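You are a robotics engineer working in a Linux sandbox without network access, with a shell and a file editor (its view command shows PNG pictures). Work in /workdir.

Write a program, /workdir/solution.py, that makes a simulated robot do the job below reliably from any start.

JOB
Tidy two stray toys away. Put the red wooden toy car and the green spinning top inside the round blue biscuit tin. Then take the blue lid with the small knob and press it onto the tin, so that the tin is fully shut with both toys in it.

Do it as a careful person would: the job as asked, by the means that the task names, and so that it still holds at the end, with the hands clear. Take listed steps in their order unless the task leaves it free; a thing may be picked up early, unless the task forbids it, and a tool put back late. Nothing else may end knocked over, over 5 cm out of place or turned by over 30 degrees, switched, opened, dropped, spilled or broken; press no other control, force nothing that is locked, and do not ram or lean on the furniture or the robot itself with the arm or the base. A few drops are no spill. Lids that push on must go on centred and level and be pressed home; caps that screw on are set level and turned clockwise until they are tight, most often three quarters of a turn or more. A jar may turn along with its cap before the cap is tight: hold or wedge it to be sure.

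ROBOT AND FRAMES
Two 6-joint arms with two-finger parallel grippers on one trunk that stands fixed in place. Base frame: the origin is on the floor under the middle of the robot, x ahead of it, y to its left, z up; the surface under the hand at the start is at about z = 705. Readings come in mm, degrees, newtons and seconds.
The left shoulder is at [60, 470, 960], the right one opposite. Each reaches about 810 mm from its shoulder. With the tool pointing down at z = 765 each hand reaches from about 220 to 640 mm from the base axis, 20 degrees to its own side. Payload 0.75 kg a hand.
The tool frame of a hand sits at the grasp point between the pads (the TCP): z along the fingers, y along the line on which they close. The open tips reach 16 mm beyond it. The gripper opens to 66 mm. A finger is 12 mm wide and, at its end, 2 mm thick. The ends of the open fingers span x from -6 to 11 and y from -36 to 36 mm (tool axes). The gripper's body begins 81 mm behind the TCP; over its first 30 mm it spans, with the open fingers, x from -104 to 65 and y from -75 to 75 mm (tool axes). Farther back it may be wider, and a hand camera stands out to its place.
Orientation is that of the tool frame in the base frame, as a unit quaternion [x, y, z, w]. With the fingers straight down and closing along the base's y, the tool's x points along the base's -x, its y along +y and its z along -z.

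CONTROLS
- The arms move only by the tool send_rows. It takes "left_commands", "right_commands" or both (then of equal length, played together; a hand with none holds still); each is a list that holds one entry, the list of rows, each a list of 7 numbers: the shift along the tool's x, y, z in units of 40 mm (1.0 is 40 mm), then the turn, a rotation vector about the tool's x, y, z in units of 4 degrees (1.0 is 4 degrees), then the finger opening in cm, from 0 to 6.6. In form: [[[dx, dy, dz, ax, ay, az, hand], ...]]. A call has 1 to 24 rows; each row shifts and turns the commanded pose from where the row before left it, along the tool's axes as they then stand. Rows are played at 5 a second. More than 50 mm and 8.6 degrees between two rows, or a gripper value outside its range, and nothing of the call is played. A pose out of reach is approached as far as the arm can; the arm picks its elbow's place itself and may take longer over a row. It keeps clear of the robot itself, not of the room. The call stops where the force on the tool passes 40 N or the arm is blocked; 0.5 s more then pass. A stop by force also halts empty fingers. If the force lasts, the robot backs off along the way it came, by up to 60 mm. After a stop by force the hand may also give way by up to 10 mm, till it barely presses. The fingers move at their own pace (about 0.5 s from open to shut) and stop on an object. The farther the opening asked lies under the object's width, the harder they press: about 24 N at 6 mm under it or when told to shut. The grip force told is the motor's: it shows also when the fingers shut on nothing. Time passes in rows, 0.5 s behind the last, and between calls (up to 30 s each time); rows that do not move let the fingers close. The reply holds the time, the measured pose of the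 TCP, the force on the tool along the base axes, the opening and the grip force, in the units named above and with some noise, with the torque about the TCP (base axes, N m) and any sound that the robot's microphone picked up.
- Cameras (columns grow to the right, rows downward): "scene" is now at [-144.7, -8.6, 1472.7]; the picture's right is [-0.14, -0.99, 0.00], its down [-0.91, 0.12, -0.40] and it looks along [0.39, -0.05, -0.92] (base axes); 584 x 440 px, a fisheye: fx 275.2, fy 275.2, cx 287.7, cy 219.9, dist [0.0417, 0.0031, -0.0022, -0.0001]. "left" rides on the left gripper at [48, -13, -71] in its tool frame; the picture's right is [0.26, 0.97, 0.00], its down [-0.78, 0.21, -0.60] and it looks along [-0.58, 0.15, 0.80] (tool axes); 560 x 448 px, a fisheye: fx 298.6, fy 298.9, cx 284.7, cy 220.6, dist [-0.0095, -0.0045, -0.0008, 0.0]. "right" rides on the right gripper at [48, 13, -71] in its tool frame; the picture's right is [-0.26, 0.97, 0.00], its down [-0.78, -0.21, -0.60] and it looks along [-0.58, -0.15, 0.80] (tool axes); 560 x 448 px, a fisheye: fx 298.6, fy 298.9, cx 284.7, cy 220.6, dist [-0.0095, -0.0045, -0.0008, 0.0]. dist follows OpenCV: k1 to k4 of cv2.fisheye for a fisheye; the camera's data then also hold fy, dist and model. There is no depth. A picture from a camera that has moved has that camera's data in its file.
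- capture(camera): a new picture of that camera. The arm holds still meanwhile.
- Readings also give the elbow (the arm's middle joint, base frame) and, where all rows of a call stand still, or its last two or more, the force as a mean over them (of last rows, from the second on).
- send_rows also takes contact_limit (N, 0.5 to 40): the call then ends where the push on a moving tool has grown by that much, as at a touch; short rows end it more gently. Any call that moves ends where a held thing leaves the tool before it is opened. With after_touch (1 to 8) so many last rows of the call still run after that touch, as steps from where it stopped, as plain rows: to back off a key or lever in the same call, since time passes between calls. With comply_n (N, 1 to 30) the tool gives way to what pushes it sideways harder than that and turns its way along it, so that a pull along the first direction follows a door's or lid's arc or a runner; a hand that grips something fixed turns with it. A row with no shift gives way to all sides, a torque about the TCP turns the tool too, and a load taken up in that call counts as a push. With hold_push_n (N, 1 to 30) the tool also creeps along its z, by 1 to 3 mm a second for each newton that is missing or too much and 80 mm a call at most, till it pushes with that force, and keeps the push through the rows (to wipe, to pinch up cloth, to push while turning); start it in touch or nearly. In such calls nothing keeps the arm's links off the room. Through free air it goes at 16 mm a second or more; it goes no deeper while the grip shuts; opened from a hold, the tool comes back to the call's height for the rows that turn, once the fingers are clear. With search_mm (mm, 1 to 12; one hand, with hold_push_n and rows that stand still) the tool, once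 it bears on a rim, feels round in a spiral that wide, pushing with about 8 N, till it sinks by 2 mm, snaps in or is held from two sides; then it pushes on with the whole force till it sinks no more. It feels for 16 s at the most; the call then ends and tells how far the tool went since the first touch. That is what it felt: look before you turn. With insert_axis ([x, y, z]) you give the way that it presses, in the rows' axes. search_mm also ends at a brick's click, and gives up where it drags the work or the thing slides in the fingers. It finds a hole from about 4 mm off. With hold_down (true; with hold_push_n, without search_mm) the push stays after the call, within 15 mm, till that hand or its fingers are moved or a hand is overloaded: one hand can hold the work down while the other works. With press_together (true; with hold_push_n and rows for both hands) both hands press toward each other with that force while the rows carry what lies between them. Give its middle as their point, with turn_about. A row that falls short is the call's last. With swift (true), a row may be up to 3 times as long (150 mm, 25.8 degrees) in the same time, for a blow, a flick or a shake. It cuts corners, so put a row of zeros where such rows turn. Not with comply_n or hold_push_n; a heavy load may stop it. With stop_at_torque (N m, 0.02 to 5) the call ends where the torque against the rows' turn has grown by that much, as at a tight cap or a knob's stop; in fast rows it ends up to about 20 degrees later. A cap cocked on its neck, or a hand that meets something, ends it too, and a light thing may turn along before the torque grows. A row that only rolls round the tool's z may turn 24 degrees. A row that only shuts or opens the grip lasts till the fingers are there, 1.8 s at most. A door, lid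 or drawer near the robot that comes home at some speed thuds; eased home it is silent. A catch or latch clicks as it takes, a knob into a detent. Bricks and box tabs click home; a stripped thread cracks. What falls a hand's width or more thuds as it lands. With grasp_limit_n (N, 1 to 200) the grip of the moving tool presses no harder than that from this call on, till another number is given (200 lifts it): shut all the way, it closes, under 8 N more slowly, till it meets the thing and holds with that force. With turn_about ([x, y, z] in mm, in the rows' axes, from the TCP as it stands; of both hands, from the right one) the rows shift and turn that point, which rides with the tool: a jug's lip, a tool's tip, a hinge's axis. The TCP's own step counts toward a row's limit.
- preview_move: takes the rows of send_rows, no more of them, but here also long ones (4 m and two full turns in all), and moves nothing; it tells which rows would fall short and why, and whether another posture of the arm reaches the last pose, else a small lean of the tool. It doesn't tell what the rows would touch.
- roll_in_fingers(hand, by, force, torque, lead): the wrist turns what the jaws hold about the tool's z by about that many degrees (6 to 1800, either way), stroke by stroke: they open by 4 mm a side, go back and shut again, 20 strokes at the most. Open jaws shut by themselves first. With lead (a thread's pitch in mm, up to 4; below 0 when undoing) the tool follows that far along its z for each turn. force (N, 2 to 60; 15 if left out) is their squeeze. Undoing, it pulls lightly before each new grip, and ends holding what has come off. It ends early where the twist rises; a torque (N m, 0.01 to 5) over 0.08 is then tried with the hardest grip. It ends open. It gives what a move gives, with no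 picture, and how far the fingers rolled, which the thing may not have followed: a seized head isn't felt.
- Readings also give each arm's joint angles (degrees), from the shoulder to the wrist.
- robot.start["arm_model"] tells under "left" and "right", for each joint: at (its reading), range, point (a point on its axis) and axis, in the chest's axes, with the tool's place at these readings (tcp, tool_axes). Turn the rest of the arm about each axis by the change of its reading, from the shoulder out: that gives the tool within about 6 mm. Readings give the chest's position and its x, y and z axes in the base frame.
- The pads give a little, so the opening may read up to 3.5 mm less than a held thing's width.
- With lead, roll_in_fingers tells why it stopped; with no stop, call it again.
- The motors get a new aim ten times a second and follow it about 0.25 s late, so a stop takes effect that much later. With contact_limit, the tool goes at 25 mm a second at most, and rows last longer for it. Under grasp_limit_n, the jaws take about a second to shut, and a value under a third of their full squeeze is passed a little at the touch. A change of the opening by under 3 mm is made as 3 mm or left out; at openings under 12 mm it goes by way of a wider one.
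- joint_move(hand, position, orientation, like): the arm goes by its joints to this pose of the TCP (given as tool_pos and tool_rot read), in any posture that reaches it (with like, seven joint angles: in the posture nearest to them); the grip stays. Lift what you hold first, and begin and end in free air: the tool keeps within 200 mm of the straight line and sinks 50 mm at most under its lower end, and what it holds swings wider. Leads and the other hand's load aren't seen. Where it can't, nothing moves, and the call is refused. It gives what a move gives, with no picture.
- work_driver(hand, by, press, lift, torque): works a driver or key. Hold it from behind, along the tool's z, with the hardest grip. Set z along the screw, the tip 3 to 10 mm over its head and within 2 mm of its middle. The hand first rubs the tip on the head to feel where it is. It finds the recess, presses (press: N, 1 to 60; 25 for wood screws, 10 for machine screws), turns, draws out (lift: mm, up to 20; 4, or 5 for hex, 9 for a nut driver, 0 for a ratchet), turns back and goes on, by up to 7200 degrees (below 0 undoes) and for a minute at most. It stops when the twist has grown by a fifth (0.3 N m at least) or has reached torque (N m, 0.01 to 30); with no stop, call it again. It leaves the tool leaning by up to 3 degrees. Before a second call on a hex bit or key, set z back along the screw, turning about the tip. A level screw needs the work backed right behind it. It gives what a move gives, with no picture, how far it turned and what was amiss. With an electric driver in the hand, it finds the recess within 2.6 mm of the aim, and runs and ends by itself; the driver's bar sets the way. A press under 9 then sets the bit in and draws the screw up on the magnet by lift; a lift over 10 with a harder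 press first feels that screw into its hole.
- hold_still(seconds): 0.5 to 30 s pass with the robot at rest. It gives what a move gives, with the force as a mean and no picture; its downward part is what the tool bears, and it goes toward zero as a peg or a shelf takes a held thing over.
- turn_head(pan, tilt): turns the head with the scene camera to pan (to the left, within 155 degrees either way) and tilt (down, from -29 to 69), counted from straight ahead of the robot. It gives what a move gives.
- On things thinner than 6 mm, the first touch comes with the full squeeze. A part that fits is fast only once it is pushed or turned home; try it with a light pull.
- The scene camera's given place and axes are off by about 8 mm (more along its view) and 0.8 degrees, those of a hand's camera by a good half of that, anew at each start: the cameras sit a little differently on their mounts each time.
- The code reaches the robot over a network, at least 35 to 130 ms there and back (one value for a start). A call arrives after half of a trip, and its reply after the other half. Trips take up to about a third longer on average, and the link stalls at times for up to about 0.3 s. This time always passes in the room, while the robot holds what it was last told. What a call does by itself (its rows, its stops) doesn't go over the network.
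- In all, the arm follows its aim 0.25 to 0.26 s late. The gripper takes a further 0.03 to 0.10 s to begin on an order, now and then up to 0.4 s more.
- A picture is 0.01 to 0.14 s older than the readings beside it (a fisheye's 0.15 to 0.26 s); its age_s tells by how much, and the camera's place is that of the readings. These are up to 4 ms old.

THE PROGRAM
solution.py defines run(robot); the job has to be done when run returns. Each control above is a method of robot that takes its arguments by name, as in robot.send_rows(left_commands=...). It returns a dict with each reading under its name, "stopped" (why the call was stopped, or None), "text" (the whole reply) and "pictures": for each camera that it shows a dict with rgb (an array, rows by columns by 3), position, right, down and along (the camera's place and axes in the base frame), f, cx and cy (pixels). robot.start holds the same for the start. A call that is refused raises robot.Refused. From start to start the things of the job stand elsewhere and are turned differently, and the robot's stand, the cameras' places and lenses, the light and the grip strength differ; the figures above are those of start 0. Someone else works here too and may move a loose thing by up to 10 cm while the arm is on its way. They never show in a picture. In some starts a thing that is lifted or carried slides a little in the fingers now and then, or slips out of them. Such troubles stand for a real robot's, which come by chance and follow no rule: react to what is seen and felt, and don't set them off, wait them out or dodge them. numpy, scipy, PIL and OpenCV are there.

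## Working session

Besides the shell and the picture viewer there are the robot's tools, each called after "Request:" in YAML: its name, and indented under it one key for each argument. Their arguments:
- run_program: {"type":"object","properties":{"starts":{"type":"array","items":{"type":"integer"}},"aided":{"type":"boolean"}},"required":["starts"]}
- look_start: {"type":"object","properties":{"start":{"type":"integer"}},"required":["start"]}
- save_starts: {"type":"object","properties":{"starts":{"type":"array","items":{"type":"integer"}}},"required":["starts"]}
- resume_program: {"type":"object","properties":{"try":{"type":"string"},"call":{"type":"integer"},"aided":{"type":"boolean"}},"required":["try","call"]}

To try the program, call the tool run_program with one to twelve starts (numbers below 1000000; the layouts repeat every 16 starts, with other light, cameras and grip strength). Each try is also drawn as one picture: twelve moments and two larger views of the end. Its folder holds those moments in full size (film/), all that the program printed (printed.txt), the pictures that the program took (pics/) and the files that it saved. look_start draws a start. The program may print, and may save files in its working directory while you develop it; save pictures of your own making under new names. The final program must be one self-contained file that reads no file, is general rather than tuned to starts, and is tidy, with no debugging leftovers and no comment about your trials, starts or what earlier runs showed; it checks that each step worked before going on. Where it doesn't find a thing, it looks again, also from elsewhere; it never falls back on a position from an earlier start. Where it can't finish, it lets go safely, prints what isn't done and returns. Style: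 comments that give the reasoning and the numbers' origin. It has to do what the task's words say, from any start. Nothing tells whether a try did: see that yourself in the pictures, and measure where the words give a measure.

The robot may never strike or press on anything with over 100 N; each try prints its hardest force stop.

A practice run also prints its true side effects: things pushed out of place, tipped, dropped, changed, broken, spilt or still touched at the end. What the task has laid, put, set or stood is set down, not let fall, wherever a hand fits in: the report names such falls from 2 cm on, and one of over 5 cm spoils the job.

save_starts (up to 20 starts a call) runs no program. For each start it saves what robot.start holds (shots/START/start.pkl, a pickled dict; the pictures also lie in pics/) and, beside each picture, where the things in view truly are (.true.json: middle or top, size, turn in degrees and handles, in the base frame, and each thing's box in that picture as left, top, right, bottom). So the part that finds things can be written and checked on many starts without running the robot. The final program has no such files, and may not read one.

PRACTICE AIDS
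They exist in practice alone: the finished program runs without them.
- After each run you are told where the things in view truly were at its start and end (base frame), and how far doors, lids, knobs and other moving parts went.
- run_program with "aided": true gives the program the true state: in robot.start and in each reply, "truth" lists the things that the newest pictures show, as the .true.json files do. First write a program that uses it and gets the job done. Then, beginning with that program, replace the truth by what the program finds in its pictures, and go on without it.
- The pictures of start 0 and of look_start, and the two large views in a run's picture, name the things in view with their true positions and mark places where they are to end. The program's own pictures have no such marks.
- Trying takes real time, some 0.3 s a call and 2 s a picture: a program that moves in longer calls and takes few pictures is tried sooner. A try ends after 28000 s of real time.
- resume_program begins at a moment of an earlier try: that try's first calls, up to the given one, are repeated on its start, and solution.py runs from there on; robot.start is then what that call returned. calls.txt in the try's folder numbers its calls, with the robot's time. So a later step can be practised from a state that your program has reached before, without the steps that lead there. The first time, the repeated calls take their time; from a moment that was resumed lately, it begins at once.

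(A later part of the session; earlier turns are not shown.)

Request:
run_program:
  starts: [137,138,139,140,141,142,143,144,145,146,147,148]
  aided: true

```text
start 137: the program ran to its end; ended at 297 s after 187 calls; force stops 0; side effects: none; picture: runs/022_start137/film.png
truly, at the start (base frame, mm): toy car middle [366.0, 210.0, 736.0], turned -159.0 degrees; biscuit tin middle [375.0, -11.0, 747.0], turned 167.0 degrees; spinning top middle [553.0, 56.0, 728.0], turned 174.0 degrees; rear wheels of the red toy car middle [400.0, 223.0, 721.0], turned to 0.0 degrees (shut 0.0, open 360.0); front wheels of the red toy car middle [332.0, 197.0, 721.0], turned to 0.0 degrees (shut 0.0, open 360.0); lid middle [450.0, -250.0, 722.0], turned -90.0 degrees; left birch drawer middle [431.0, 194.0, 591.0], slid to 0.0 (shut 0.0, open 304.0); blue stacking ring middle [635.0, -20.0, 714.0], turned -90.0 degrees; green stacking ring middle [715.0, 35.0, 714.0], turned -90.0 degrees
truly, at the end (base frame, mm): biscuit tin middle [375.0, -11.0, 747.0], turned 167.0 degrees; toy car middle [410.0, -524.0, 736.0], turned -90.0 degrees; rear wheels of the blue toy car middle [410.0, -488.0, 721.0], turned to 0.0 degrees (shut 0.0, open 360.0); front wheels of the blue toy car middle [410.0, -560.0, 721.0], turned to 0.0 degrees (shut 0.0, open 360.0); glockenspiel mallet middle [562.0, -420.0, 713.0], turned -90.0 degrees; toy glockenspiel middle [650.0, -420.0, 718.0], turned -90.0 degrees; sponge middle [585.0, -635.0, 721.0]
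truly, parts that move: rear wheels of the red toy car turns from 0 (shut) to 360 (open) degrees: 0 at the start, -73.8 to 0 on the way, -73 at the end; front wheels of the red toy car turns from 0 (shut) to 360 (open) degrees: 0 at the start, -0.2 to 51.6 on the way, 51.6 at the end; left birch drawer slides from 0 (shut) to 304 (open) mm: 0 at the start, 0 to 0 on the way, 0 at the end; rear wheels of the blue toy car turns from 0 (shut) to 360 (open) degrees: 0 at the start, 0 to 0 on the way, 0 at the end; front wheels of the blue toy car turns from 0 (shut) to 360 (open) degrees: 0 at the start, 0 to 0 on the way, 0 at the end; middle birch drawer slides from 0 (shut) to 304 (open) mm: 0 at the start, 0 to 0 on the way, 0 at the end; shape sorter lid turns from 0 (shut) to 115 (open) degrees: -0 at the start, -0 to -0 on the way, -0 at the end
[47] !! stopped in row 6 (left hand): the held thing left the tool; the commanded pose is now the measured one
Trying again: stopped in row 6 (left hand): the held thing left the tool; the commanded pose is now the measur
[178] !!  snap
[183] end [((-0.4), (0.6)), ((-2.9), (2.9))] True TRUE [0. 0. 46.] tilt 0

start 138: the program ran to its end; ended at 303 s after 182 calls; force stops 0; side effects: none; picture: runs/022_start138/film.png
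truly, at the start (base frame, mm): toy car middle [367.0, 306.0, 736.0], turned -143.0 degrees; biscuit tin middle [330.0, -30.0, 747.0], turned -90.0 degrees; spinning top middle [553.0, 72.0, 728.0], turned 95.0 degrees; lid middle [400.0, -250.0, 722.0], turned -90.0 degrees; front wheels of the red toy car middle [338.0, 284.0, 721.0], turned to 0.0 degrees (shut 0.0, open 360.0); rear wheels of the red toy car middle [396.0, 328.0, 721.0], turned to 0.0 degrees (shut 0.0, open 360.0); blue cylinder block middle [608.0, -143.0, 724.0], turned -73.0 degrees; green hexagon block middle [608.0, -249.0, 724.0], turned -39.0 degrees; yellow triangle block middle [635.0, -193.0, 724.0], turned -56.0 degrees; red cube block middle [630.0, -90.0, 721.0], turned -90.0 degrees; blue stacking ring middle [585.0, -20.0, 714.0], turned -90.0 degrees; rear wheels of the blue toy car middle [360.0, -488.0, 721.0], turned to 0.0 degrees (shut 0.0, open 360.0); glockenspiel mallet middle [512.0, -420.0, 713.0], turned -90.0 degrees; toy glockenspiel middle [600.0, -420.0, 718.0], turned -90.0 degrees; toy car middle [360.0, -524.0, 736.0], turned -90.0 degrees; shape sorter lid middle [763.0, -165.0, 794.0], turned to -0.0 degrees (shut 0.0, open 115.0)
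truly, at the end (base frame, mm): biscuit tin middle [331.0, -30.0, 747.0], turned -90.0 degrees; toy car middle [360.0, -524.0, 736.0], turned -90.0 degrees; rear wheels of the blue toy car middle [360.0, -488.0, 721.0], turned to 0.0 degrees (shut 0.0, open 360.0); front wheels of the blue toy car middle [360.0, -560.0, 721.0], turned to 0.0 degrees (shut 0.0, open 360.0); glockenspiel mallet middle [512.0, -420.0, 713.0], turned -90.0 degrees; toy glockenspiel middle [600.0, -420.0, 718.0], turned -90.0 degrees; sponge middle [535.0, -635.0, 721.0]; green hexagon block middle [608.0, -249.0, 724.0], turned -39.0 degrees
truly, parts that move: front wheels of the red toy car turns from 0 (shut) to 360 (open) degrees: 0 at the start, -0.2 to 9.5 on the way, 9.3 at the end; rear wheels of the red toy car turns from 0 (shut) to 360 (open) degrees: 0 at the start, -6.5 to 0 on the way, -6.5 at the end; rear wheels of the blue toy car turns from 0 (shut) to 360 (open) degrees: 0 at the start, 0 to 0 on the way, 0 at the end; shape sorter lid turns from 0 (shut) to 115 (open) degrees: -0 at the start, -0 to -0 on the way, -0 at the end; front wheels of the blue toy car turns from 0 (shut) to 360 (open) degrees: 0 at the start, 0 to 0 on the way, 0 at the end; middle birch drawer slides from 0 (shut) to 304 (open) mm: 0 at the start, 0 to 0 on the way, 0 at the end; left birch drawer slides from 0 (shut) to 304 (open) mm: 0 at the start, 0 to 0 on the way, 0 at the end; top grey drawer slides from 0 (shut) to 296 (open) mm: 0 at the start, 0 to 0 on the way, 0 at the end
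Trying again: the green top is not where it was.
[163] !!  snap
[178] end [((0.2), (0.8)), ((-1.0), (1.3))] True TRUE [0. 0. 46.] tilt 0

start 139: the program ran to its end; ended at 302 s after 188 calls; force stops 0; side effects: none; picture: runs/022_start139/film.png
truly, at the start (base frame, mm): toy car middle [465.0, 205.0, 736.0], turned -112.0 degrees; biscuit tin middle [294.0, -106.0, 747.0], turned 2.0 degrees; spinning top middle [485.0, -31.0, 728.0], turned -42.0 degrees; front wheels of the red toy car middle [452.0, 171.0, 721.0], turned to -0.0 degrees (shut 0.0, open 360.0); rear wheels of the red toy car middle [478.0, 239.0, 721.0], turned to -0.0 degrees (shut 0.0, open 360.0); lid middle [400.0, -350.0, 722.0], turned -90.0 degrees; left birch drawer middle [381.0, 94.0, 591.0], slid to 0.0 (shut 0.0, open 304.0); blue stacking ring middle [585.0, -120.0, 714.0], turned -90.0 degrees
truly, at the end (base frame, mm): biscuit tin middle [292.0, -108.0, 747.0], turned 1.0 degrees; rear wheels of the blue toy car middle [360.0, -588.0, 721.0], turned to 0.0 degrees (shut 0.0, open 360.0); toy car middle [360.0, -624.0, 736.0], turned -90.0 degrees; front wheels of the blue toy car middle [360.0, -660.0, 721.0], turned to 0.0 degrees (shut 0.0, open 360.0); glockenspiel mallet middle [512.0, -520.0, 713.0], turned -90.0 degrees; lid middle [292.0, -108.0, 794.0], turned -55.0 degrees; toy glockenspiel middle [600.0, -520.0, 718.0], turned -90.0 degrees; green hexagon block middle [608.0, -349.0, 724.0], turned -39.0 degrees; middle birch drawer middle [381.0, -328.0, 591.0], slid to 0.0 (shut 0.0, open 304.0); yellow triangle block middle [635.0, -293.0, 724.0], turned -56.0 degrees; blue cylinder block middle [608.0, -243.0, 724.0], turned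 -73.0 degrees
truly, parts that move: front wheels of the red toy car turns from 0 (shut) to 360 (open) degrees: -0 at the start, -318.9 to -0 on the way, -307 at the end; rear wheels of the red toy car turns from 0 (shut) to 360 (open) degrees: -0 at the start, -322.4 to -0 on the way, -322.3 at the end; left birch drawer slides from 0 (shut) to 304 (open) mm: 0 at the start, 0 to 0 on the way, 0 at the end; top grey drawer slides from 0 (shut) to 296 (open) mm: 0 at the start, 0 to 0 on the way, 0 at the end; rear wheels of the blue toy car turns from 0 (shut) to 360 (open) degrees: 0 at the start, 0 to 0 on the way, 0 at the end; front wheels of the blue toy car turns from 0 (shut) to 360 (open) degrees: 0 at the start, 0 to 0 on the way, 0 at the end; middle birch drawer slides from 0 (shut) to 304 (open) mm: 0 at the start, 0 to 0 on the way, 0 at the end; shape sorter lid turns from 0 (shut) to 115 (open) degrees: -0 at the start, -0 to -0 on the way, -0 at the end
Trying again: the red car is not where it was.
[173] !!  snap
[184] end [((0.7), (0.4)), ((-1.5), (1.0))] True TRUE [0. 0. 47.] tilt 0

start 140: the program ran to its end; ended at 257 s after 167 calls; force stops 0; side effects: none; picture: runs/022_start140/film.png
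truly, at the start (base frame, mm): toy car middle [340.0, 177.0, 736.0], turned -87.0 degrees; biscuit tin middle [324.0, -66.0, 747.0], turned 83.0 degrees; spinning top middle [520.0, 42.0, 728.0], turned 41.0 degrees; front wheels of the red toy car middle [342.0, 141.0, 721.0], turned to 0.0 degrees (shut 0.0, open 360.0); rear wheels of the red toy car middle [338.0, 213.0, 721.0], turned to 0.0 degrees (shut 0.0, open 360.0); lid middle [400.0, -300.0, 722.0], turned -90.0 degrees
truly, at the end (base frame, mm): biscuit tin middle [325.0, -66.0, 747.0], turned 83.0 degrees; rear wheels of the blue toy car middle [360.0, -538.0, 721.0], turned to 0.0 degrees (shut 0.0, open 360.0); toy car middle [360.0, -574.0, 736.0], turned -90.0 degrees; front wheels of the blue toy car middle [360.0, -610.0, 721.0], turned to 0.0 degrees (shut 0.0, open 360.0); glockenspiel mallet middle [512.0, -470.0, 713.0], turned -90.0 degrees; toy glockenspiel middle [600.0, -470.0, 718.0], turned -90.0 degrees; lid middle [325.0, -66.0, 793.0], turned -59.0 degrees; green hexagon block middle [608.0, -299.0, 724.0], turned -39.0 degrees; sponge middle [535.0, -685.0, 721.0]; middle birch drawer middle [381.0, -278.0, 591.0], slid to 0.0 (shut 0.0, open 304.0)
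truly, parts that move: front wheels of the red toy car turns from 0 (shut) to 360 (open) degrees: 0 at the start, -123.2 to 0 on the way, -121.8 at the end; rear wheels of the red toy car turns from 0 (shut) to 360 (open) degrees: 0 at the start, -123 to 0 on the way, -121.6 at the end; rear wheels of the blue toy car turns from 0 (shut) to 360 (open) degrees: 0 at the start, 0 to 0 on the way, 0 at the end; front wheels of the blue toy car turns from 0 (shut) to 360 (open) degrees: 0 at the start, 0 to 0 on the way, 0 at the end; middle birch drawer slides from 0 (shut) to 304 (open) mm: 0 at the start, 0 to 0 on the way, 0 at the end; left birch drawer slides from 0 (shut) to 304 (open) mm: 0 at the start, 0 to 0 on the way, 0 at the end; top grey drawer slides from 0 (shut) to 296 (open) mm: 0 at the start, 0 to 0 on the way, 0 at the end; shape sorter lid turns from 0 (shut) to 115 (open) degrees: -0 at the start, -0 to -0 on the way, -0 at the end
Trying again: the red car is not where it was.
[147] !!  snap
[163] end [((0.2), (0.4)), ((-1.1), (0.8))] True TRUE [0. 0. 46.] tilt 0

start 141: the program ran to its end; ended at 326 s after 182 calls; force stops 0; side effects: car on the floor; picture: runs/022_start141/film.png
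truly, at the start (base frame, mm): toy car middle [357.0, 145.0, 736.0], turned 16.0 degrees; biscuit tin middle [330.0, -80.0, 747.0], turned -90.0 degrees; spinning top middle [510.0, 3.0, 728.0], turned 3.0 degrees; rear wheels of the red toy car middle [322.0, 135.0, 721.0], turned to -0.0 degrees (shut 0.0, open 360.0); front wheels of the red toy car middle [392.0, 155.0, 721.0], turned to -0.0 degrees (shut 0.0, open 360.0); lid middle [400.0, -300.0, 722.0], turned -90.0 degrees; blue stacking ring middle [585.0, -70.0, 714.0], turned -90.0 degrees
truly, at the end (base frame, mm): biscuit tin middle [330.0, -80.0, 747.0], turned -90.0 degrees; spinning top middle [510.0, 3.0, 728.0], turned 3.0 degrees; rear wheels of the blue toy car middle [360.0, -538.0, 721.0], turned to 0.0 degrees (shut 0.0, open 360.0); toy car middle [360.0, -574.0, 736.0], turned -90.0 degrees; lid middle [400.0, -300.0, 722.0], turned -90.0 degrees; front wheels of the blue toy car middle [360.0, -610.0, 721.0], turned to 0.0 degrees (shut 0.0, open 360.0); glockenspiel mallet middle [512.0, -470.0, 713.0], turned -90.0 degrees; toy glockenspiel middle [600.0, -470.0, 718.0], turned -90.0 degrees; green hexagon block middle [608.0, -299.0, 724.0], turned -39.0 degrees; middle birch drawer middle [381.0, -278.0, 591.0], slid to 0.0 (shut 0.0, open 304.0); sponge middle [535.0, -685.0, 721.0]
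truly, parts that move: rear wheels of the red toy car turns from 0 (shut) to 360 (open) degrees: -0 at the start, -697.6 to -0 on the way, -697.6 at the end; front wheels of the red toy car turns from 0 (shut) to 360 (open) degrees: -0 at the start, -453.9 to -0 on the way, -453.9 at the end; rear wheels of the blue toy car turns from 0 (shut) to 360 (open) degrees: 0 at the start, 0 to 0 on the way, 0 at the end; front wheels of the blue toy car turns from 0 (shut) to 360 (open) degrees: 0 at the start, 0 to 0 on the way, 0 at the end; middle birch drawer slides from 0 (shut) to 304 (open) mm: 0 at the start, 0 to 0 on the way, 0 at the end; left birch drawer slides from 0 (shut) to 304 (open) mm: 0 at the start, 0 to 0 on the way, 0 at the end; top grey drawer slides from 0 (shut) to 296 (open) mm: 0 at the start, 0 to 0 on the way, 0 at the end; shape sorter lid turns from 0 (shut) to 115 (open) degrees: -0 at the start, -0 to -0 on the way, -0 at the end
Trying again: the red car is not where it was.
Trying again: the fingers missed the red car.
Trying again: there is no way to set the red car down as it is held.
[127] !!  thud, thud
Not done: the red car is not in the tin, the green top is not in the tin, the tin is not shut (the red car was

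start 142: the program ran to its end; ended at 243 s after 158 calls; force stops 0; side effects: none; picture: runs/022_start142/film.png
truly, at the start (base frame, mm): toy car middle [343.0, 103.0, 736.0], turned 127.0 degrees; biscuit tin middle [330.0, -80.0, 747.0], turned -90.0 degrees; spinning top middle [518.0, 11.0, 728.0], turned 2.0 degrees; front wheels of the red toy car middle [321.0, 132.0, 721.0], turned to 0.0 degrees (shut 0.0, open 360.0); rear wheels of the red toy car middle [365.0, 74.0, 721.0], turned to 0.0 degrees (shut 0.0, open 360.0); lid middle [400.0, -300.0, 722.0], turned -90.0 degrees; blue cylinder block middle [608.0, -193.0, 724.0], turned -73.0 degrees; green hexagon block middle [608.0, -299.0, 724.0], turned -39.0 degrees; yellow triangle block middle [635.0, -243.0, 724.0], turned -56.0 degrees; blue stacking ring middle [585.0, -70.0, 714.0], turned -90.0 degrees; red cube block middle [630.0, -140.0, 721.0], turned -90.0 degrees; rear wheels of the blue toy car middle [360.0, -538.0, 721.0], turned to 0.0 degrees (shut 0.0, open 360.0)
truly, at the end (base frame, mm): biscuit tin middle [331.0, -80.0, 747.0], turned -90.0 degrees; rear wheels of the blue toy car middle [360.0, -538.0, 721.0], turned to 0.0 degrees (shut 0.0, open 360.0); toy car middle [360.0, -574.0, 736.0], turned -90.0 degrees; front wheels of the blue toy car middle [360.0, -610.0, 721.0], turned to 0.0 degrees (shut 0.0, open 360.0); glockenspiel mallet middle [512.0, -470.0, 713.0], turned -90.0 degrees; toy glockenspiel middle [600.0, -470.0, 718.0], turned -90.0 degrees; lid middle [331.0, -80.0, 793.0], turned -61.0 degrees; green hexagon block middle [608.0, -299.0, 724.0], turned -39.0 degrees; sponge middle [535.0, -685.0, 721.0]; middle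 birch drawer middle [381.0, -278.0, 591.0], slid to 0.0 (shut 0.0, open 304.0)
truly, parts that move: front wheels of the red toy car turns from 0 (shut) to 360 (open) degrees: 0 at the start, -2.6 to 13.6 on the way, 13.6 at the end; rear wheels of the red toy car turns from 0 (shut) to 360 (open) degrees: 0 at the start, 0 to 8 on the way, 7.1 at the end; rear wheels of the blue toy car turns from 0 (shut) to 360 (open) degrees: 0 at the start, 0 to 0 on the way, 0 at the end; front wheels of the blue toy car turns from 0 (shut) to 360 (open) degrees: 0 at the start, 0 to 0 on the way, 0 at the end; middle birch drawer slides from 0 (shut) to 304 (open) mm: 0 at the start, 0 to 0 on the way, 0 at the end; shape sorter lid turns from 0 (shut) to 115 (open) degrees: -0 at the start, -0 to -0 on the way, -0 at the end; left birch drawer slides from 0 (shut) to 304 (open) mm: 0 at the start, 0 to 0 on the way, 0 at the end
[148] !!  snap
[154] end [((0.5), (0.7)), ((-1.6), (0.7))] True TRUE [0. 0. 46.] tilt 0

start 143: the program ran to its end; ended at 287 s after 189 calls; force stops 0; side effects: none; picture: runs/022_start143/film.png
truly, at the start (base frame, mm): toy car middle [317.0, 154.0, 736.0], turned 147.0 degrees; biscuit tin middle [327.0, -69.0, 747.0], turned 84.0 degrees; spinning top middle [501.0, -60.0, 728.0], turned -158.0 degrees; rear wheels of the red toy car middle [347.0, 134.0, 721.0], turned to 0.0 degrees (shut 0.0, open 360.0); front wheels of the red toy car middle [287.0, 174.0, 721.0], turned to 0.0 degrees (shut 0.0, open 360.0); blue stacking ring middle [585.0, -70.0, 714.0], turned -90.0 degrees; lid middle [400.0, -300.0, 722.0], turned -90.0 degrees; green stacking ring middle [665.0, -15.0, 714.0], turned -90.0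 degrees; red cube block middle [630.0, -140.0, 721.0], turned -90.0 degrees
truly, at the end (base frame, mm): biscuit tin middle [326.0, -70.0, 747.0], turned 84.0 degrees; rear wheels of the blue toy car middle [360.0, -538.0, 721.0], turned to 0.0 degrees (shut 0.0, open 360.0); toy car middle [360.0, -574.0, 736.0], turned -90.0 degrees; front wheels of the blue toy car middle [360.0, -610.0, 721.0], turned to 0.0 degrees (shut 0.0, open 360.0); glockenspiel mallet middle [512.0, -470.0, 713.0], turned -90.0 degrees; toy glockenspiel middle [600.0, -470.0, 718.0], turned -90.0 degrees; lid middle [326.0, -70.0, 793.0], turned -61.0 degrees; green hexagon block middle [608.0, -299.0, 724.0], turned -39.0 degrees; sponge middle [535.0, -685.0, 721.0]; middle birch drawer middle [381.0, -278.0, 591.0], slid to 0.0 (shut 0.0, open 304.0)
truly, parts that move: rear wheels of the red toy car turns from 0 (shut) to 360 (open) degrees: 0 at the start, -96 to 0 on the way, -95.7 at the end; front wheels of the red toy car turns from 0 (shut) to 360 (open) degrees: 0 at the start, -2.8 to 184.2 on the way, 184.1 at the end; rear wheels of the blue toy car turns from 0 (shut) to 360 (open) degrees: 0 at the start, 0 to 0 on the way, 0 at the end; front wheels of the blue toy car turns from 0 (shut) to 360 (open) degrees: 0 at the start, 0 to 0 on the way, 0 at the end; middle birch drawer slides from 0 (shut) to 304 (open) mm: 0 at the start, 0 to 0 on the way, 0 at the end; shape sorter lid turns from 0 (shut) to 115 (open) degrees: -0 at the start, -0 to -0 on the way, -0 at the end; left birch drawer slides from 0 (shut) to 304 (open) mm: 0 at the start, 0 to 0 on the way, 0 at the end
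[48] !! stopped in row 5 (left hand): the held thing left the tool; the commanded pose is now the measured one
Trying again: stopped in row 5 (left hand): the held thing left the tool; the commanded pose is now the measur
[178] !!  snap
[185] end [((0.1), (0.5)), ((-0.7), (0.8))] True TRUE [0. 0. 46.] tilt 0

start 144: the program ran to its end; ended at 355 s after 221 calls; force stops 0; side effects: none; picture: runs/022_start144/film.png
truly, at the start (base frame, mm): toy car middle [428.0, 160.0, 736.0], turned -3.0 degrees; biscuit tin middle [297.0, -135.0, 747.0], turned 88.0 degrees; spinning top middle [469.0, -43.0, 728.0], turned -75.0 degrees; rear wheels of the red toy car middle [392.0, 162.0, 721.0], turned to -0.0 degrees (shut 0.0, open 360.0); front wheels of the red toy car middle [464.0, 158.0, 721.0], turned to -0.0 degrees (shut 0.0, open 360.0); lid middle [400.0, -350.0, 722.0], turned -90.0 degrees; green hexagon block middle [608.0, -349.0, 724.0], turned -39.0 degrees; blue cylinder block middle [608.0, -243.0, 724.0], turned -73.0 degrees; yellow triangle block middle [635.0, -293.0, 724.0], turned -56.0 degrees; red cube block middle [630.0, -190.0, 721.0], turned -90.0 degrees; blue stacking ring middle [585.0, -120.0, 714.0], turned -90.0 degrees; shape sorter lid middle [763.0, -265.0, 794.0], turned to -0.0 degrees (shut 0.0, open 115.0); glockenspiel mallet middle [512.0, -520.0, 713.0], turned -90.0 degrees; toy glockenspiel middle [600.0, -520.0, 718.0], turned -90.0 degrees; rear wheels of the blue toy car middle [360.0, -588.0, 721.0], turned to 0.0 degrees (shut 0.0, open 360.0); green stacking ring middle [665.0, -65.0, 714.0], turned -90.0 degrees
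truly, at the end (base frame, mm): biscuit tin middle [294.0, -135.0, 747.0], turned 88.0 degrees; rear wheels of the blue toy car middle [360.0, -588.0, 721.0], turned to 0.0 degrees (shut 0.0, open 360.0); toy car middle [360.0, -624.0, 736.0], turned -90.0 degrees; front wheels of the blue toy car middle [360.0, -660.0, 721.0], turned to 0.0 degrees (shut 0.0, open 360.0); lid middle [295.0, -136.0, 794.0], turned -54.0 degrees; glockenspiel mallet middle [512.0, -520.0, 713.0], turned -90.0 degrees; toy glockenspiel middle [600.0, -520.0, 718.0], turned -90.0 degrees; green hexagon block middle [608.0, -349.0, 724.0], turned -39.0 degrees; middle birch drawer middle [381.0, -328.0, 591.0], slid to 0.0 (shut 0.0, open 304.0); yellow triangle block middle [635.0, -293.0, 724.0], turned -56.0 degrees; blue cylinder block middle [608.0, -243.0, 724.0], turned -73.0 degrees
truly, parts that move: rear wheels of the red toy car turns from 0 (shut) to 360 (open) degrees: -0 at the start, -7.6 to 294.8 on the way, 178.2 at the end; front wheels of the red toy car turns from 0 (shut) to 360 (open) degrees: -0 at the start, -0 to 345.9 on the way, 345.8 at the end; shape sorter lid turns from 0 (shut) to 115 (open) degrees: -0 at the start, -0 to -0 on the way, -0 at the end; rear wheels of the blue toy car turns from 0 (shut) to 360 (open) degrees: 0 at the start, 0 to 0 on the way, 0 at the end; front wheels of the blue toy car turns from 0 (shut) to 360 (open) degrees: 0 at the start, 0 to 0 on the way, 0 at the end; middle birch drawer slides from 0 (shut) to 304 (open) mm: 0 at the start, 0 to 0 on the way, 0 at the end; top grey drawer slides from 0 (shut) to 296 (open) mm: 0 at the start, 0 to 0 on the way, 0 at the end; left birch drawer slides from 0 (shut) to 304 (open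) mm: 0 at the start, 0 to 0 on the way, 0 at the end
[47] !! stopped in row 6 (left hand): the held thing left the tool; the commanded pose is now the measured one
Trying again: stopped in row 6 (left hand): the held thing left the tool; the commanded pose is now the measur
Trying again: the red car is not where it was.
[86] !! stopped in row 6 (left hand): the held thing left the tool; the commanded pose is now the measured one
Trying again: stopped in row 6 (left hand): the held thing left the tool; the commanded pose is now the measur
[204] !!  snap
[217] end [((1.7), (0.4)), ((-0.3), (0.8))] True TRUE [1. -1. 47.] tilt 0

start 145: the program ran to its end; ended at 254 s after 162 calls; force stops 0; side effects: none; picture: runs/022_start145/film.png
truly, at the start (base frame, mm): toy car middle [438.0, 84.0, 736.0], turned 165.0 degrees; biscuit tin middle [330.0, -80.0, 747.0], turned -90.0 degrees; spinning top middle [483.0, -77.0, 728.0], turned 167.0 degrees; front wheels of the red toy car middle [403.0, 93.0, 721.0], turned to -0.0 degrees (shut 0.0, open 360.0); rear wheels of the red toy car middle [473.0, 75.0, 721.0], turned to -0.0 degrees (shut 0.0, open 360.0); lid middle [400.0, -300.0, 722.0], turned -90.0 degrees; blue stacking ring middle [585.0, -70.0, 714.0], turned -90.0 degrees; green hexagon block middle [608.0, -299.0, 724.0], turned -39.0 degrees; glockenspiel mallet middle [512.0, -470.0, 713.0], turned -90.0 degrees; yellow triangle block middle [635.0, -243.0, 724.0], turned -56.0 degrees; blue cylinder block middle [608.0, -193.0, 724.0], turned -73.0 degrees; toy glockenspiel middle [600.0, -470.0, 718.0], turned -90.0 degrees; rear wheels of the blue toy car middle [360.0, -538.0, 721.0], turned to 0.0 degrees (shut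 0.0, open 360.0); toy car middle [360.0, -574.0, 736.0], turned -90.0 degrees; green stacking ring middle [665.0, -15.0, 714.0], turned -90.0 degrees; red cube block middle [630.0, -140.0, 721.0], turned -90.0 degrees
truly, at the end (base frame, mm): biscuit tin middle [330.0, -79.0, 747.0], turned -90.0 degrees; rear wheels of the blue toy car middle [360.0, -538.0, 721.0], turned to 0.0 degrees (shut 0.0, open 360.0); toy car middle [360.0, -574.0, 736.0], turned -90.0 degrees; front wheels of the blue toy car middle [360.0, -610.0, 721.0], turned to 0.0 degrees (shut 0.0, open 360.0); glockenspiel mallet middle [512.0, -470.0, 713.0], turned -90.0 degrees; toy glockenspiel middle [600.0, -470.0, 718.0], turned -90.0 degrees; lid middle [330.0, -79.0, 793.0], turned -62.0 degrees; green hexagon block middle [608.0, -299.0, 724.0], turned -39.0 degrees; sponge middle [535.0, -685.0, 721.0]; middle birch drawer middle [381.0, -278.0, 591.0], slid to 0.0 (shut 0.0, open 304.0)
truly, parts that move: front wheels of the red toy car turns from 0 (shut) to 360 (open) degrees: -0 at the start, -5.4 to 15.6 on the way, 15.6 at the end; rear wheels of the red toy car turns from 0 (shut) to 360 (open) degrees: -0 at the start, -4.2 to 6.8 on the way, -3.4 at the end; rear wheels of the blue toy car turns from 0 (shut) to 360 (open) degrees: 0 at the start, 0 to 0 on the way, 0 at the end; shape sorter lid turns from 0 (shut) to 115 (open) degrees: -0 at the start, -0 to -0 on the way, -0 at the end; front wheels of the blue toy car turns from 0 (shut) to 360 (open) degrees: 0 at the start, 0 to 0 on the way, 0 at the end; middle birch drawer slides from 0 (shut) to 304 (open) mm: 0 at the start, 0 to 0 on the way, 0 at the end; left birch drawer slides from 0 (shut) to 304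 (open) mm: 0 at the start, 0 to 0 on the way, 0 at the end
[150] !!  snap
[158] end [((-1.5), (0.8)), ((-3.1), (0.4))] True TRUE [0. 0. 46.] tilt 0

start 146: the program ran to its end; ended at 244 s after 161 calls; force stops 0; side effects: none; picture: runs/022_start146/film.png
truly, at the start (base frame, mm): toy car middle [419.0, 165.0, 736.0], turned 120.0 degrees; biscuit tin middle [361.0, -60.0, 747.0], turned -89.0 degrees; spinning top middle [521.0, -5.0, 728.0], turned 141.0 degrees; lid middle [450.0, -300.0, 722.0], turned -90.0 degrees; front wheels of the red toy car middle [401.0, 196.0, 721.0], turned to 0.0 degrees (shut 0.0, open 360.0); rear wheels of the red toy car middle [437.0, 134.0, 721.0], turned to 0.0 degrees (shut 0.0, open 360.0); blue cylinder block middle [658.0, -193.0, 724.0], turned -73.0 degrees; green hexagon block middle [658.0, -299.0, 724.0], turned -39.0 degrees; blue stacking ring middle [635.0, -70.0, 714.0], turned -90.0 degrees
truly, at the end (base frame, mm): biscuit tin middle [361.0, -60.0, 747.0], turned -89.0 degrees; rear wheels of the blue toy car middle [410.0, -538.0, 721.0], turned to 0.0 degrees (shut 0.0, open 360.0); toy car middle [410.0, -574.0, 736.0], turned -90.0 degrees; front wheels of the blue toy car middle [410.0, -610.0, 721.0], turned to 0.0 degrees (shut 0.0, open 360.0); glockenspiel mallet middle [562.0, -470.0, 713.0], turned -90.0 degrees; lid middle [362.0, -60.0, 794.0], turned -59.0 degrees; toy glockenspiel middle [650.0, -470.0, 718.0], turned -90.0 degrees; middle birch drawer middle [431.0, -278.0, 591.0], slid to 0.0 (shut 0.0, open 304.0)
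truly, parts that move: front wheels of the red toy car turns from 0 (shut) to 360 (open) degrees: 0 at the start, 0 to 13.8 on the way, 13.5 at the end; rear wheels of the red toy car turns from 0 (shut) to 360 (open) degrees: 0 at the start, 0 to 3.3 on the way, 2.2 at the end; rear wheels of the blue toy car turns from 0 (shut) to 360 (open) degrees: 0 at the start, 0 to 0 on the way, 0 at the end; front wheels of the blue toy car turns from 0 (shut) to 360 (open) degrees: 0 at the start, 0 to 0 on the way, 0 at the end; middle birch drawer slides from 0 (shut) to 304 (open) mm: 0 at the start, 0 to 0 on the way, 0 at the end; left birch drawer slides from 0 (shut) to 304 (open) mm: 0 at the start, 0 to 0 on the way, 0 at the end; shape sorter lid turns from 0 (shut) to 115 (open) degrees: -0 at the start, -0 to -0 on the way, -0 at the end
[141] !!  snap
[157] end [((1.5), (0.7)), ((-0.6), (0.5))] True TRUE [1. 0. 47.] tilt 0

start 147: the program ran to its end; ended at 300 s after 184 calls; force stops 0; side effects: none; picture: runs/022_start147/film.png
truly, at the start (base frame, mm): toy car middle [455.0, 175.0, 736.0], turned -8.0 degrees; biscuit tin middle [330.0, -130.0, 747.0], turned -90.0 degrees; spinning top middle [520.0, -12.0, 728.0], turned 119.0 degrees; lid middle [400.0, -350.0, 722.0], turned -90.0 degrees; blue cylinder block middle [608.0, -243.0, 724.0], turned -73.0 degrees; rear wheels of the red toy car middle [419.0, 180.0, 721.0], turned to 0.0 degrees (shut 0.0, open 360.0); green hexagon block middle [608.0, -349.0, 724.0], turned -39.0 degrees; yellow triangle block middle [635.0, -293.0, 724.0], turned -56.0 degrees; red cube block middle [630.0, -190.0, 721.0], turned -90.0 degrees; blue stacking ring middle [585.0,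 -120.0, 714.0], turned -90.0 degrees; front wheels of the red toy car middle [491.0, 170.0, 721.0], turned to 0.0 degrees (shut 0.0, open 360.0); shape sorter lid middle [763.0, -265.0, 794.0], turned to -0.0 degrees (shut 0.0, open 115.0); glockenspiel mallet middle [512.0, -520.0, 713.0], turned -90.0 degrees; middle birch drawer middle [381.0, -328.0, 591.0], slid to 0.0 (shut 0.0, open 304.0); rear wheels of the blue toy car middle [360.0, -588.0, 721.0], turned to 0.0 degrees (shut 0.0, open 360.0)
truly, at the end (base frame, mm): biscuit tin middle [330.0, -131.0, 747.0], turned -90.0 degrees; rear wheels of the blue toy car middle [360.0, -588.0, 721.0], turned to 0.0 degrees (shut 0.0, open 360.0); toy car middle [360.0, -624.0, 736.0], turned -90.0 degrees; front wheels of the blue toy car middle [360.0, -660.0, 721.0], turned to 0.0 degrees (shut 0.0, open 360.0); lid middle [330.0, -131.0, 793.0], turned -58.0 degrees; glockenspiel mallet middle [512.0, -520.0, 713.0], turned -90.0 degrees; toy glockenspiel middle [600.0, -520.0, 718.0], turned -90.0 degrees; green hexagon block middle [608.0, -349.0, 724.0], turned -39.0 degrees; middle birch drawer middle [381.0, -328.0, 591.0], slid to 0.0 (shut 0.0, open 304.0); yellow triangle block middle [635.0, -293.0, 724.0], turned -56.0 degrees; blue cylinder block middle [608.0, -243.0, 724.0], turned -73.0 degrees
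truly, parts that move: rear wheels of the red toy car turns from 0 (shut) to 360 (open) degrees: 0 at the start, -11.2 to 0 on the way, -10.9 at the end; front wheels of the red toy car turns from 0 (shut) to 360 (open) degrees: 0 at the start, -8.2 to 32.4 on the way, 31.5 at the end; shape sorter lid turns from 0 (shut) to 115 (open) degrees: -0 at the start, -0 to -0 on the way, -0 at the end; middle birch drawer slides from 0 (shut) to 304 (open) mm: 0 at the start, 0 to 0 on the way, 0 at the end; rear wheels of the blue toy car turns from 0 (shut) to 360 (open) degrees: 0 at the start, 0 to 0 on the way, 0 at the end; top grey drawer slides from 0 (shut) to 296 (open) mm: 0 at the start, 0 to 0 on the way, 0 at the end; front wheels of the blue toy car turns from 0 (shut) to 360 (open) degrees: 0 at the start, 0 to 0 on the way, 0 at the end; left birch drawer slides from 0 (shut) to 304 (open) mm: 0 at the start, 0 to 0 on the way, 0 at the end
[88] !! stopped in row 6 (right hand): the held thing left the tool; the commanded pose is now the measured on
Trying again: stopped in row 6 (right hand): the held thing left the tool; the commanded pose is now the measu
[171] !!  snap
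[180] end [((-0.1), (0.8)), ((-2.2), (1.4))] True TRUE [0. 0. 46.] tilt 0

start 148: the program ran to its end; ended at 256 s after 164 calls; force stops 0; side effects: none; picture: runs/022_start148/film.png
truly, at the start (base frame, mm): toy car middle [474.0, 109.0, 736.0], turned -56.0 degrees; biscuit tin middle [382.0, -113.0, 747.0], turned 6.0 degrees; spinning top middle [585.0, -30.0, 728.0], turned 92.0 degrees; rear wheels of the red toy car middle [454.0, 139.0, 721.0], turned to -0.0 degrees (shut 0.0, open 360.0); front wheels of the red toy car middle [494.0, 79.0, 721.0], turned to -0.0 degrees (shut 0.0, open 360.0); lid middle [450.0, -350.0, 722.0], turned -90.0 degrees; green hexagon block middle [658.0, -349.0, 724.0], turned -39.0 degrees; rear wheels of the blue toy car middle [410.0, -588.0, 721.0], turned to 0.0 degrees (shut 0.0, open 360.0); toy car middle [410.0, -624.0, 736.0], turned -90.0 degrees; blue cylinder block middle [658.0, -243.0, 724.0], turned -73.0 degrees; glockenspiel mallet middle [562.0, -520.0, 713.0], turned -90.0 degrees; yellow triangle block middle [685.0, -293.0, 724.0], turned -56.0 degrees; left birch drawer middle [431.0, 94.0, 591.0], slid to 0.0 (shut 0.0, open 304.0); toy glockenspiel middle [650.0, -520.0, 718.0], turned -90.0 degrees
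truly, at the end (base frame, mm): biscuit tin middle [382.0, -113.0, 747.0], turned 6.0 degrees; rear wheels of the blue toy car middle [410.0, -588.0, 721.0], turned to 0.0 degrees (shut 0.0, open 360.0); toy car middle [410.0, -624.0, 736.0], turned -90.0 degrees; front wheels of the blue toy car middle [410.0, -660.0, 721.0], turned to 0.0 degrees (shut 0.0, open 360.0); lid middle [382.0, -113.0, 794.0], turned -59.0 degrees; glockenspiel mallet middle [562.0, -520.0, 713.0], turned -90.0 degrees; middle birch drawer middle [431.0, -328.0, 591.0], slid to 0.0 (shut 0.0, open 304.0)
truly, parts that move: rear wheels of the red toy car turns from 0 (shut) to 360 (open) degrees: -0 at the start, -45.9 to 0.2 on the way, -43.3 at the end; front wheels of the red toy car turns from 0 (shut) to 360 (open) degrees: -0 at the start, -2.8 to 8.3 on the way, 3.6 at the end; rear wheels of the blue toy car turns from 0 (shut) to 360 (open) degrees: 0 at the start, 0 to 0 on the way, 0 at the end; left birch drawer slides from 0 (shut) to 304 (open) mm: 0 at the start, 0 to 0 on the way, 0 at the end; front wheels of the blue toy car turns from 0 (shut) to 360 (open) degrees: 0 at the start, 0 to 0 on the way, 0 at the end; middle birch drawer slides from 0 (shut) to 304 (open) mm: 0 at the start, 0 to 0 on the way, 0 at the end; shape sorter lid turns from 0 (shut) to 115 (open) degrees: -0 at the start, -0 to -0 on the way, -0 at the end; top grey drawer slides from 0 (shut) to 296 (open) mm: 0 at the start, 0 to 0 on the way, 0 at the end
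[146] !!  snap
[160] end [((0.5), (0.9)), ((-0.5), (0.5))] True TRUE [0. 0. 47.] tilt 0
```

```bash
cd /workdir && ls runs/022_start141 && cat runs/022_start141/dbg.txt | head -150
```

```text
calls.txt
dbg.txt
film
film.png
log.pkl
pics
printed.txt
solution.py
[6] scene the tin (([317.2, -91.9, 760.1]), (0.9)) err [-12.8 -11.9]
[6] scene the lid (([387.5, -317.3, 719.1]), (1.0)) err [-12.5 -17.3]
[6] scene the red car (([354.7, 135.2, 738.5]), (0.92)) err [-2.3 -9.8]
[6] scene the green top None
[30] calibration [0.36, 0.33, 0.33]
[30] survey 19 err [2.3 0.8] err [2.9 0.3]
[34] locate the tin [332.3 -79.2 746.9] (([332.3, -79.3, 745.8]), (1.0)) err [2.3 0.7]
[38] locate the red car [354.7 135.2 738.5] (([358.1, 144.3, 738.4]), (0.8)) err [1.1 -0.7]
[41] last look 0 None
Trying again: the red car is not where it was.
[49] locate the tin [332.3 -79.3 745.8] (([332.4, -79.5, 746.3]), (1.0)) err [2.4 0.5]
[53] locate the red car [358.1 144.3 738.4] None
[60] locate the red car [358.1 144.3 738.4] None
[62] locate the red car [358.1 144.3 738.4] None
[66] locate the red car [358.1 144.3 738.4] (([251.9, 136.1, 727.1]), (0.79)) err [34.9 6.1]
[70] last look 1 (([-11.3, -1.1, 1.3]), 42, (0.94))
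[75] last look 1 (([-0.7, -0.3, -0.5]), 0, (0.89))
[87] gripped left 0.0 [ 0.5 2.3 122.6] lean 3 bend 103
Trying again: the fingers missed the red car.
[94] locate the tin [332.4 -79.5 746.3] (([332.4, -79.4, 745.8]), (1.0)) err [2.4 0.6]
[98] locate the red car [215.4 131. 730.8] None
[103] locate the red car [215.4 131. 730.8] None
[107] locate the red car [215.4 131. 730.8] (([217.6, 131.7, 732.]), (0.93)) err [0.6 1.7]
[110] last look 1 (([-0. , -0.9, -0.3]), 0, (0.78))
[118] gripped left 37.4 [-3. -7.4 31.6] lean 9 bend 103
[122] held [21.6 -4.3 18.7] [ 2.1 -33.9 4.3] 0.82 37.4
[122] place 999 None
Trying again: there is no way to set the red car down as it is held.
[127] !!  thud, thud
[133] locate the tin [332.4 -79.4 745.8] (([332.4, -79.3, 746.1]), (1.0)) err [2.4 0.7]
[137] locate the red car [215.2 127.3 788.5] None
[142] locate the red car [215.2 127.3 788.5] None
[144] locate the red car [215.2 127.3 788.5] None
[146] locate the red car [215.2 127.3 788.5] None
[148] locate the red car [340. 220. 705.] None
[152] locate the red car [340. 0. 705.] None
[156] locate the red car [520. 220. 705.] None
[160] locate the red car [520. 0. 705.] None
[164] locate the red car [340. 440. 705.] None
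[168] locate the red car [340. -220. 705.] None
[172] locate the red car [520. 440. 705.] None
[176] locate the red car [520. -220. 705.] None
[178] locate the red car [340. -440. 705.] None
[180] locate the red car [520. -440. 705.] None
Not done: the red car is not in the tin, the green top is not in the tin, the tin is not shut (the red car was not found).
```

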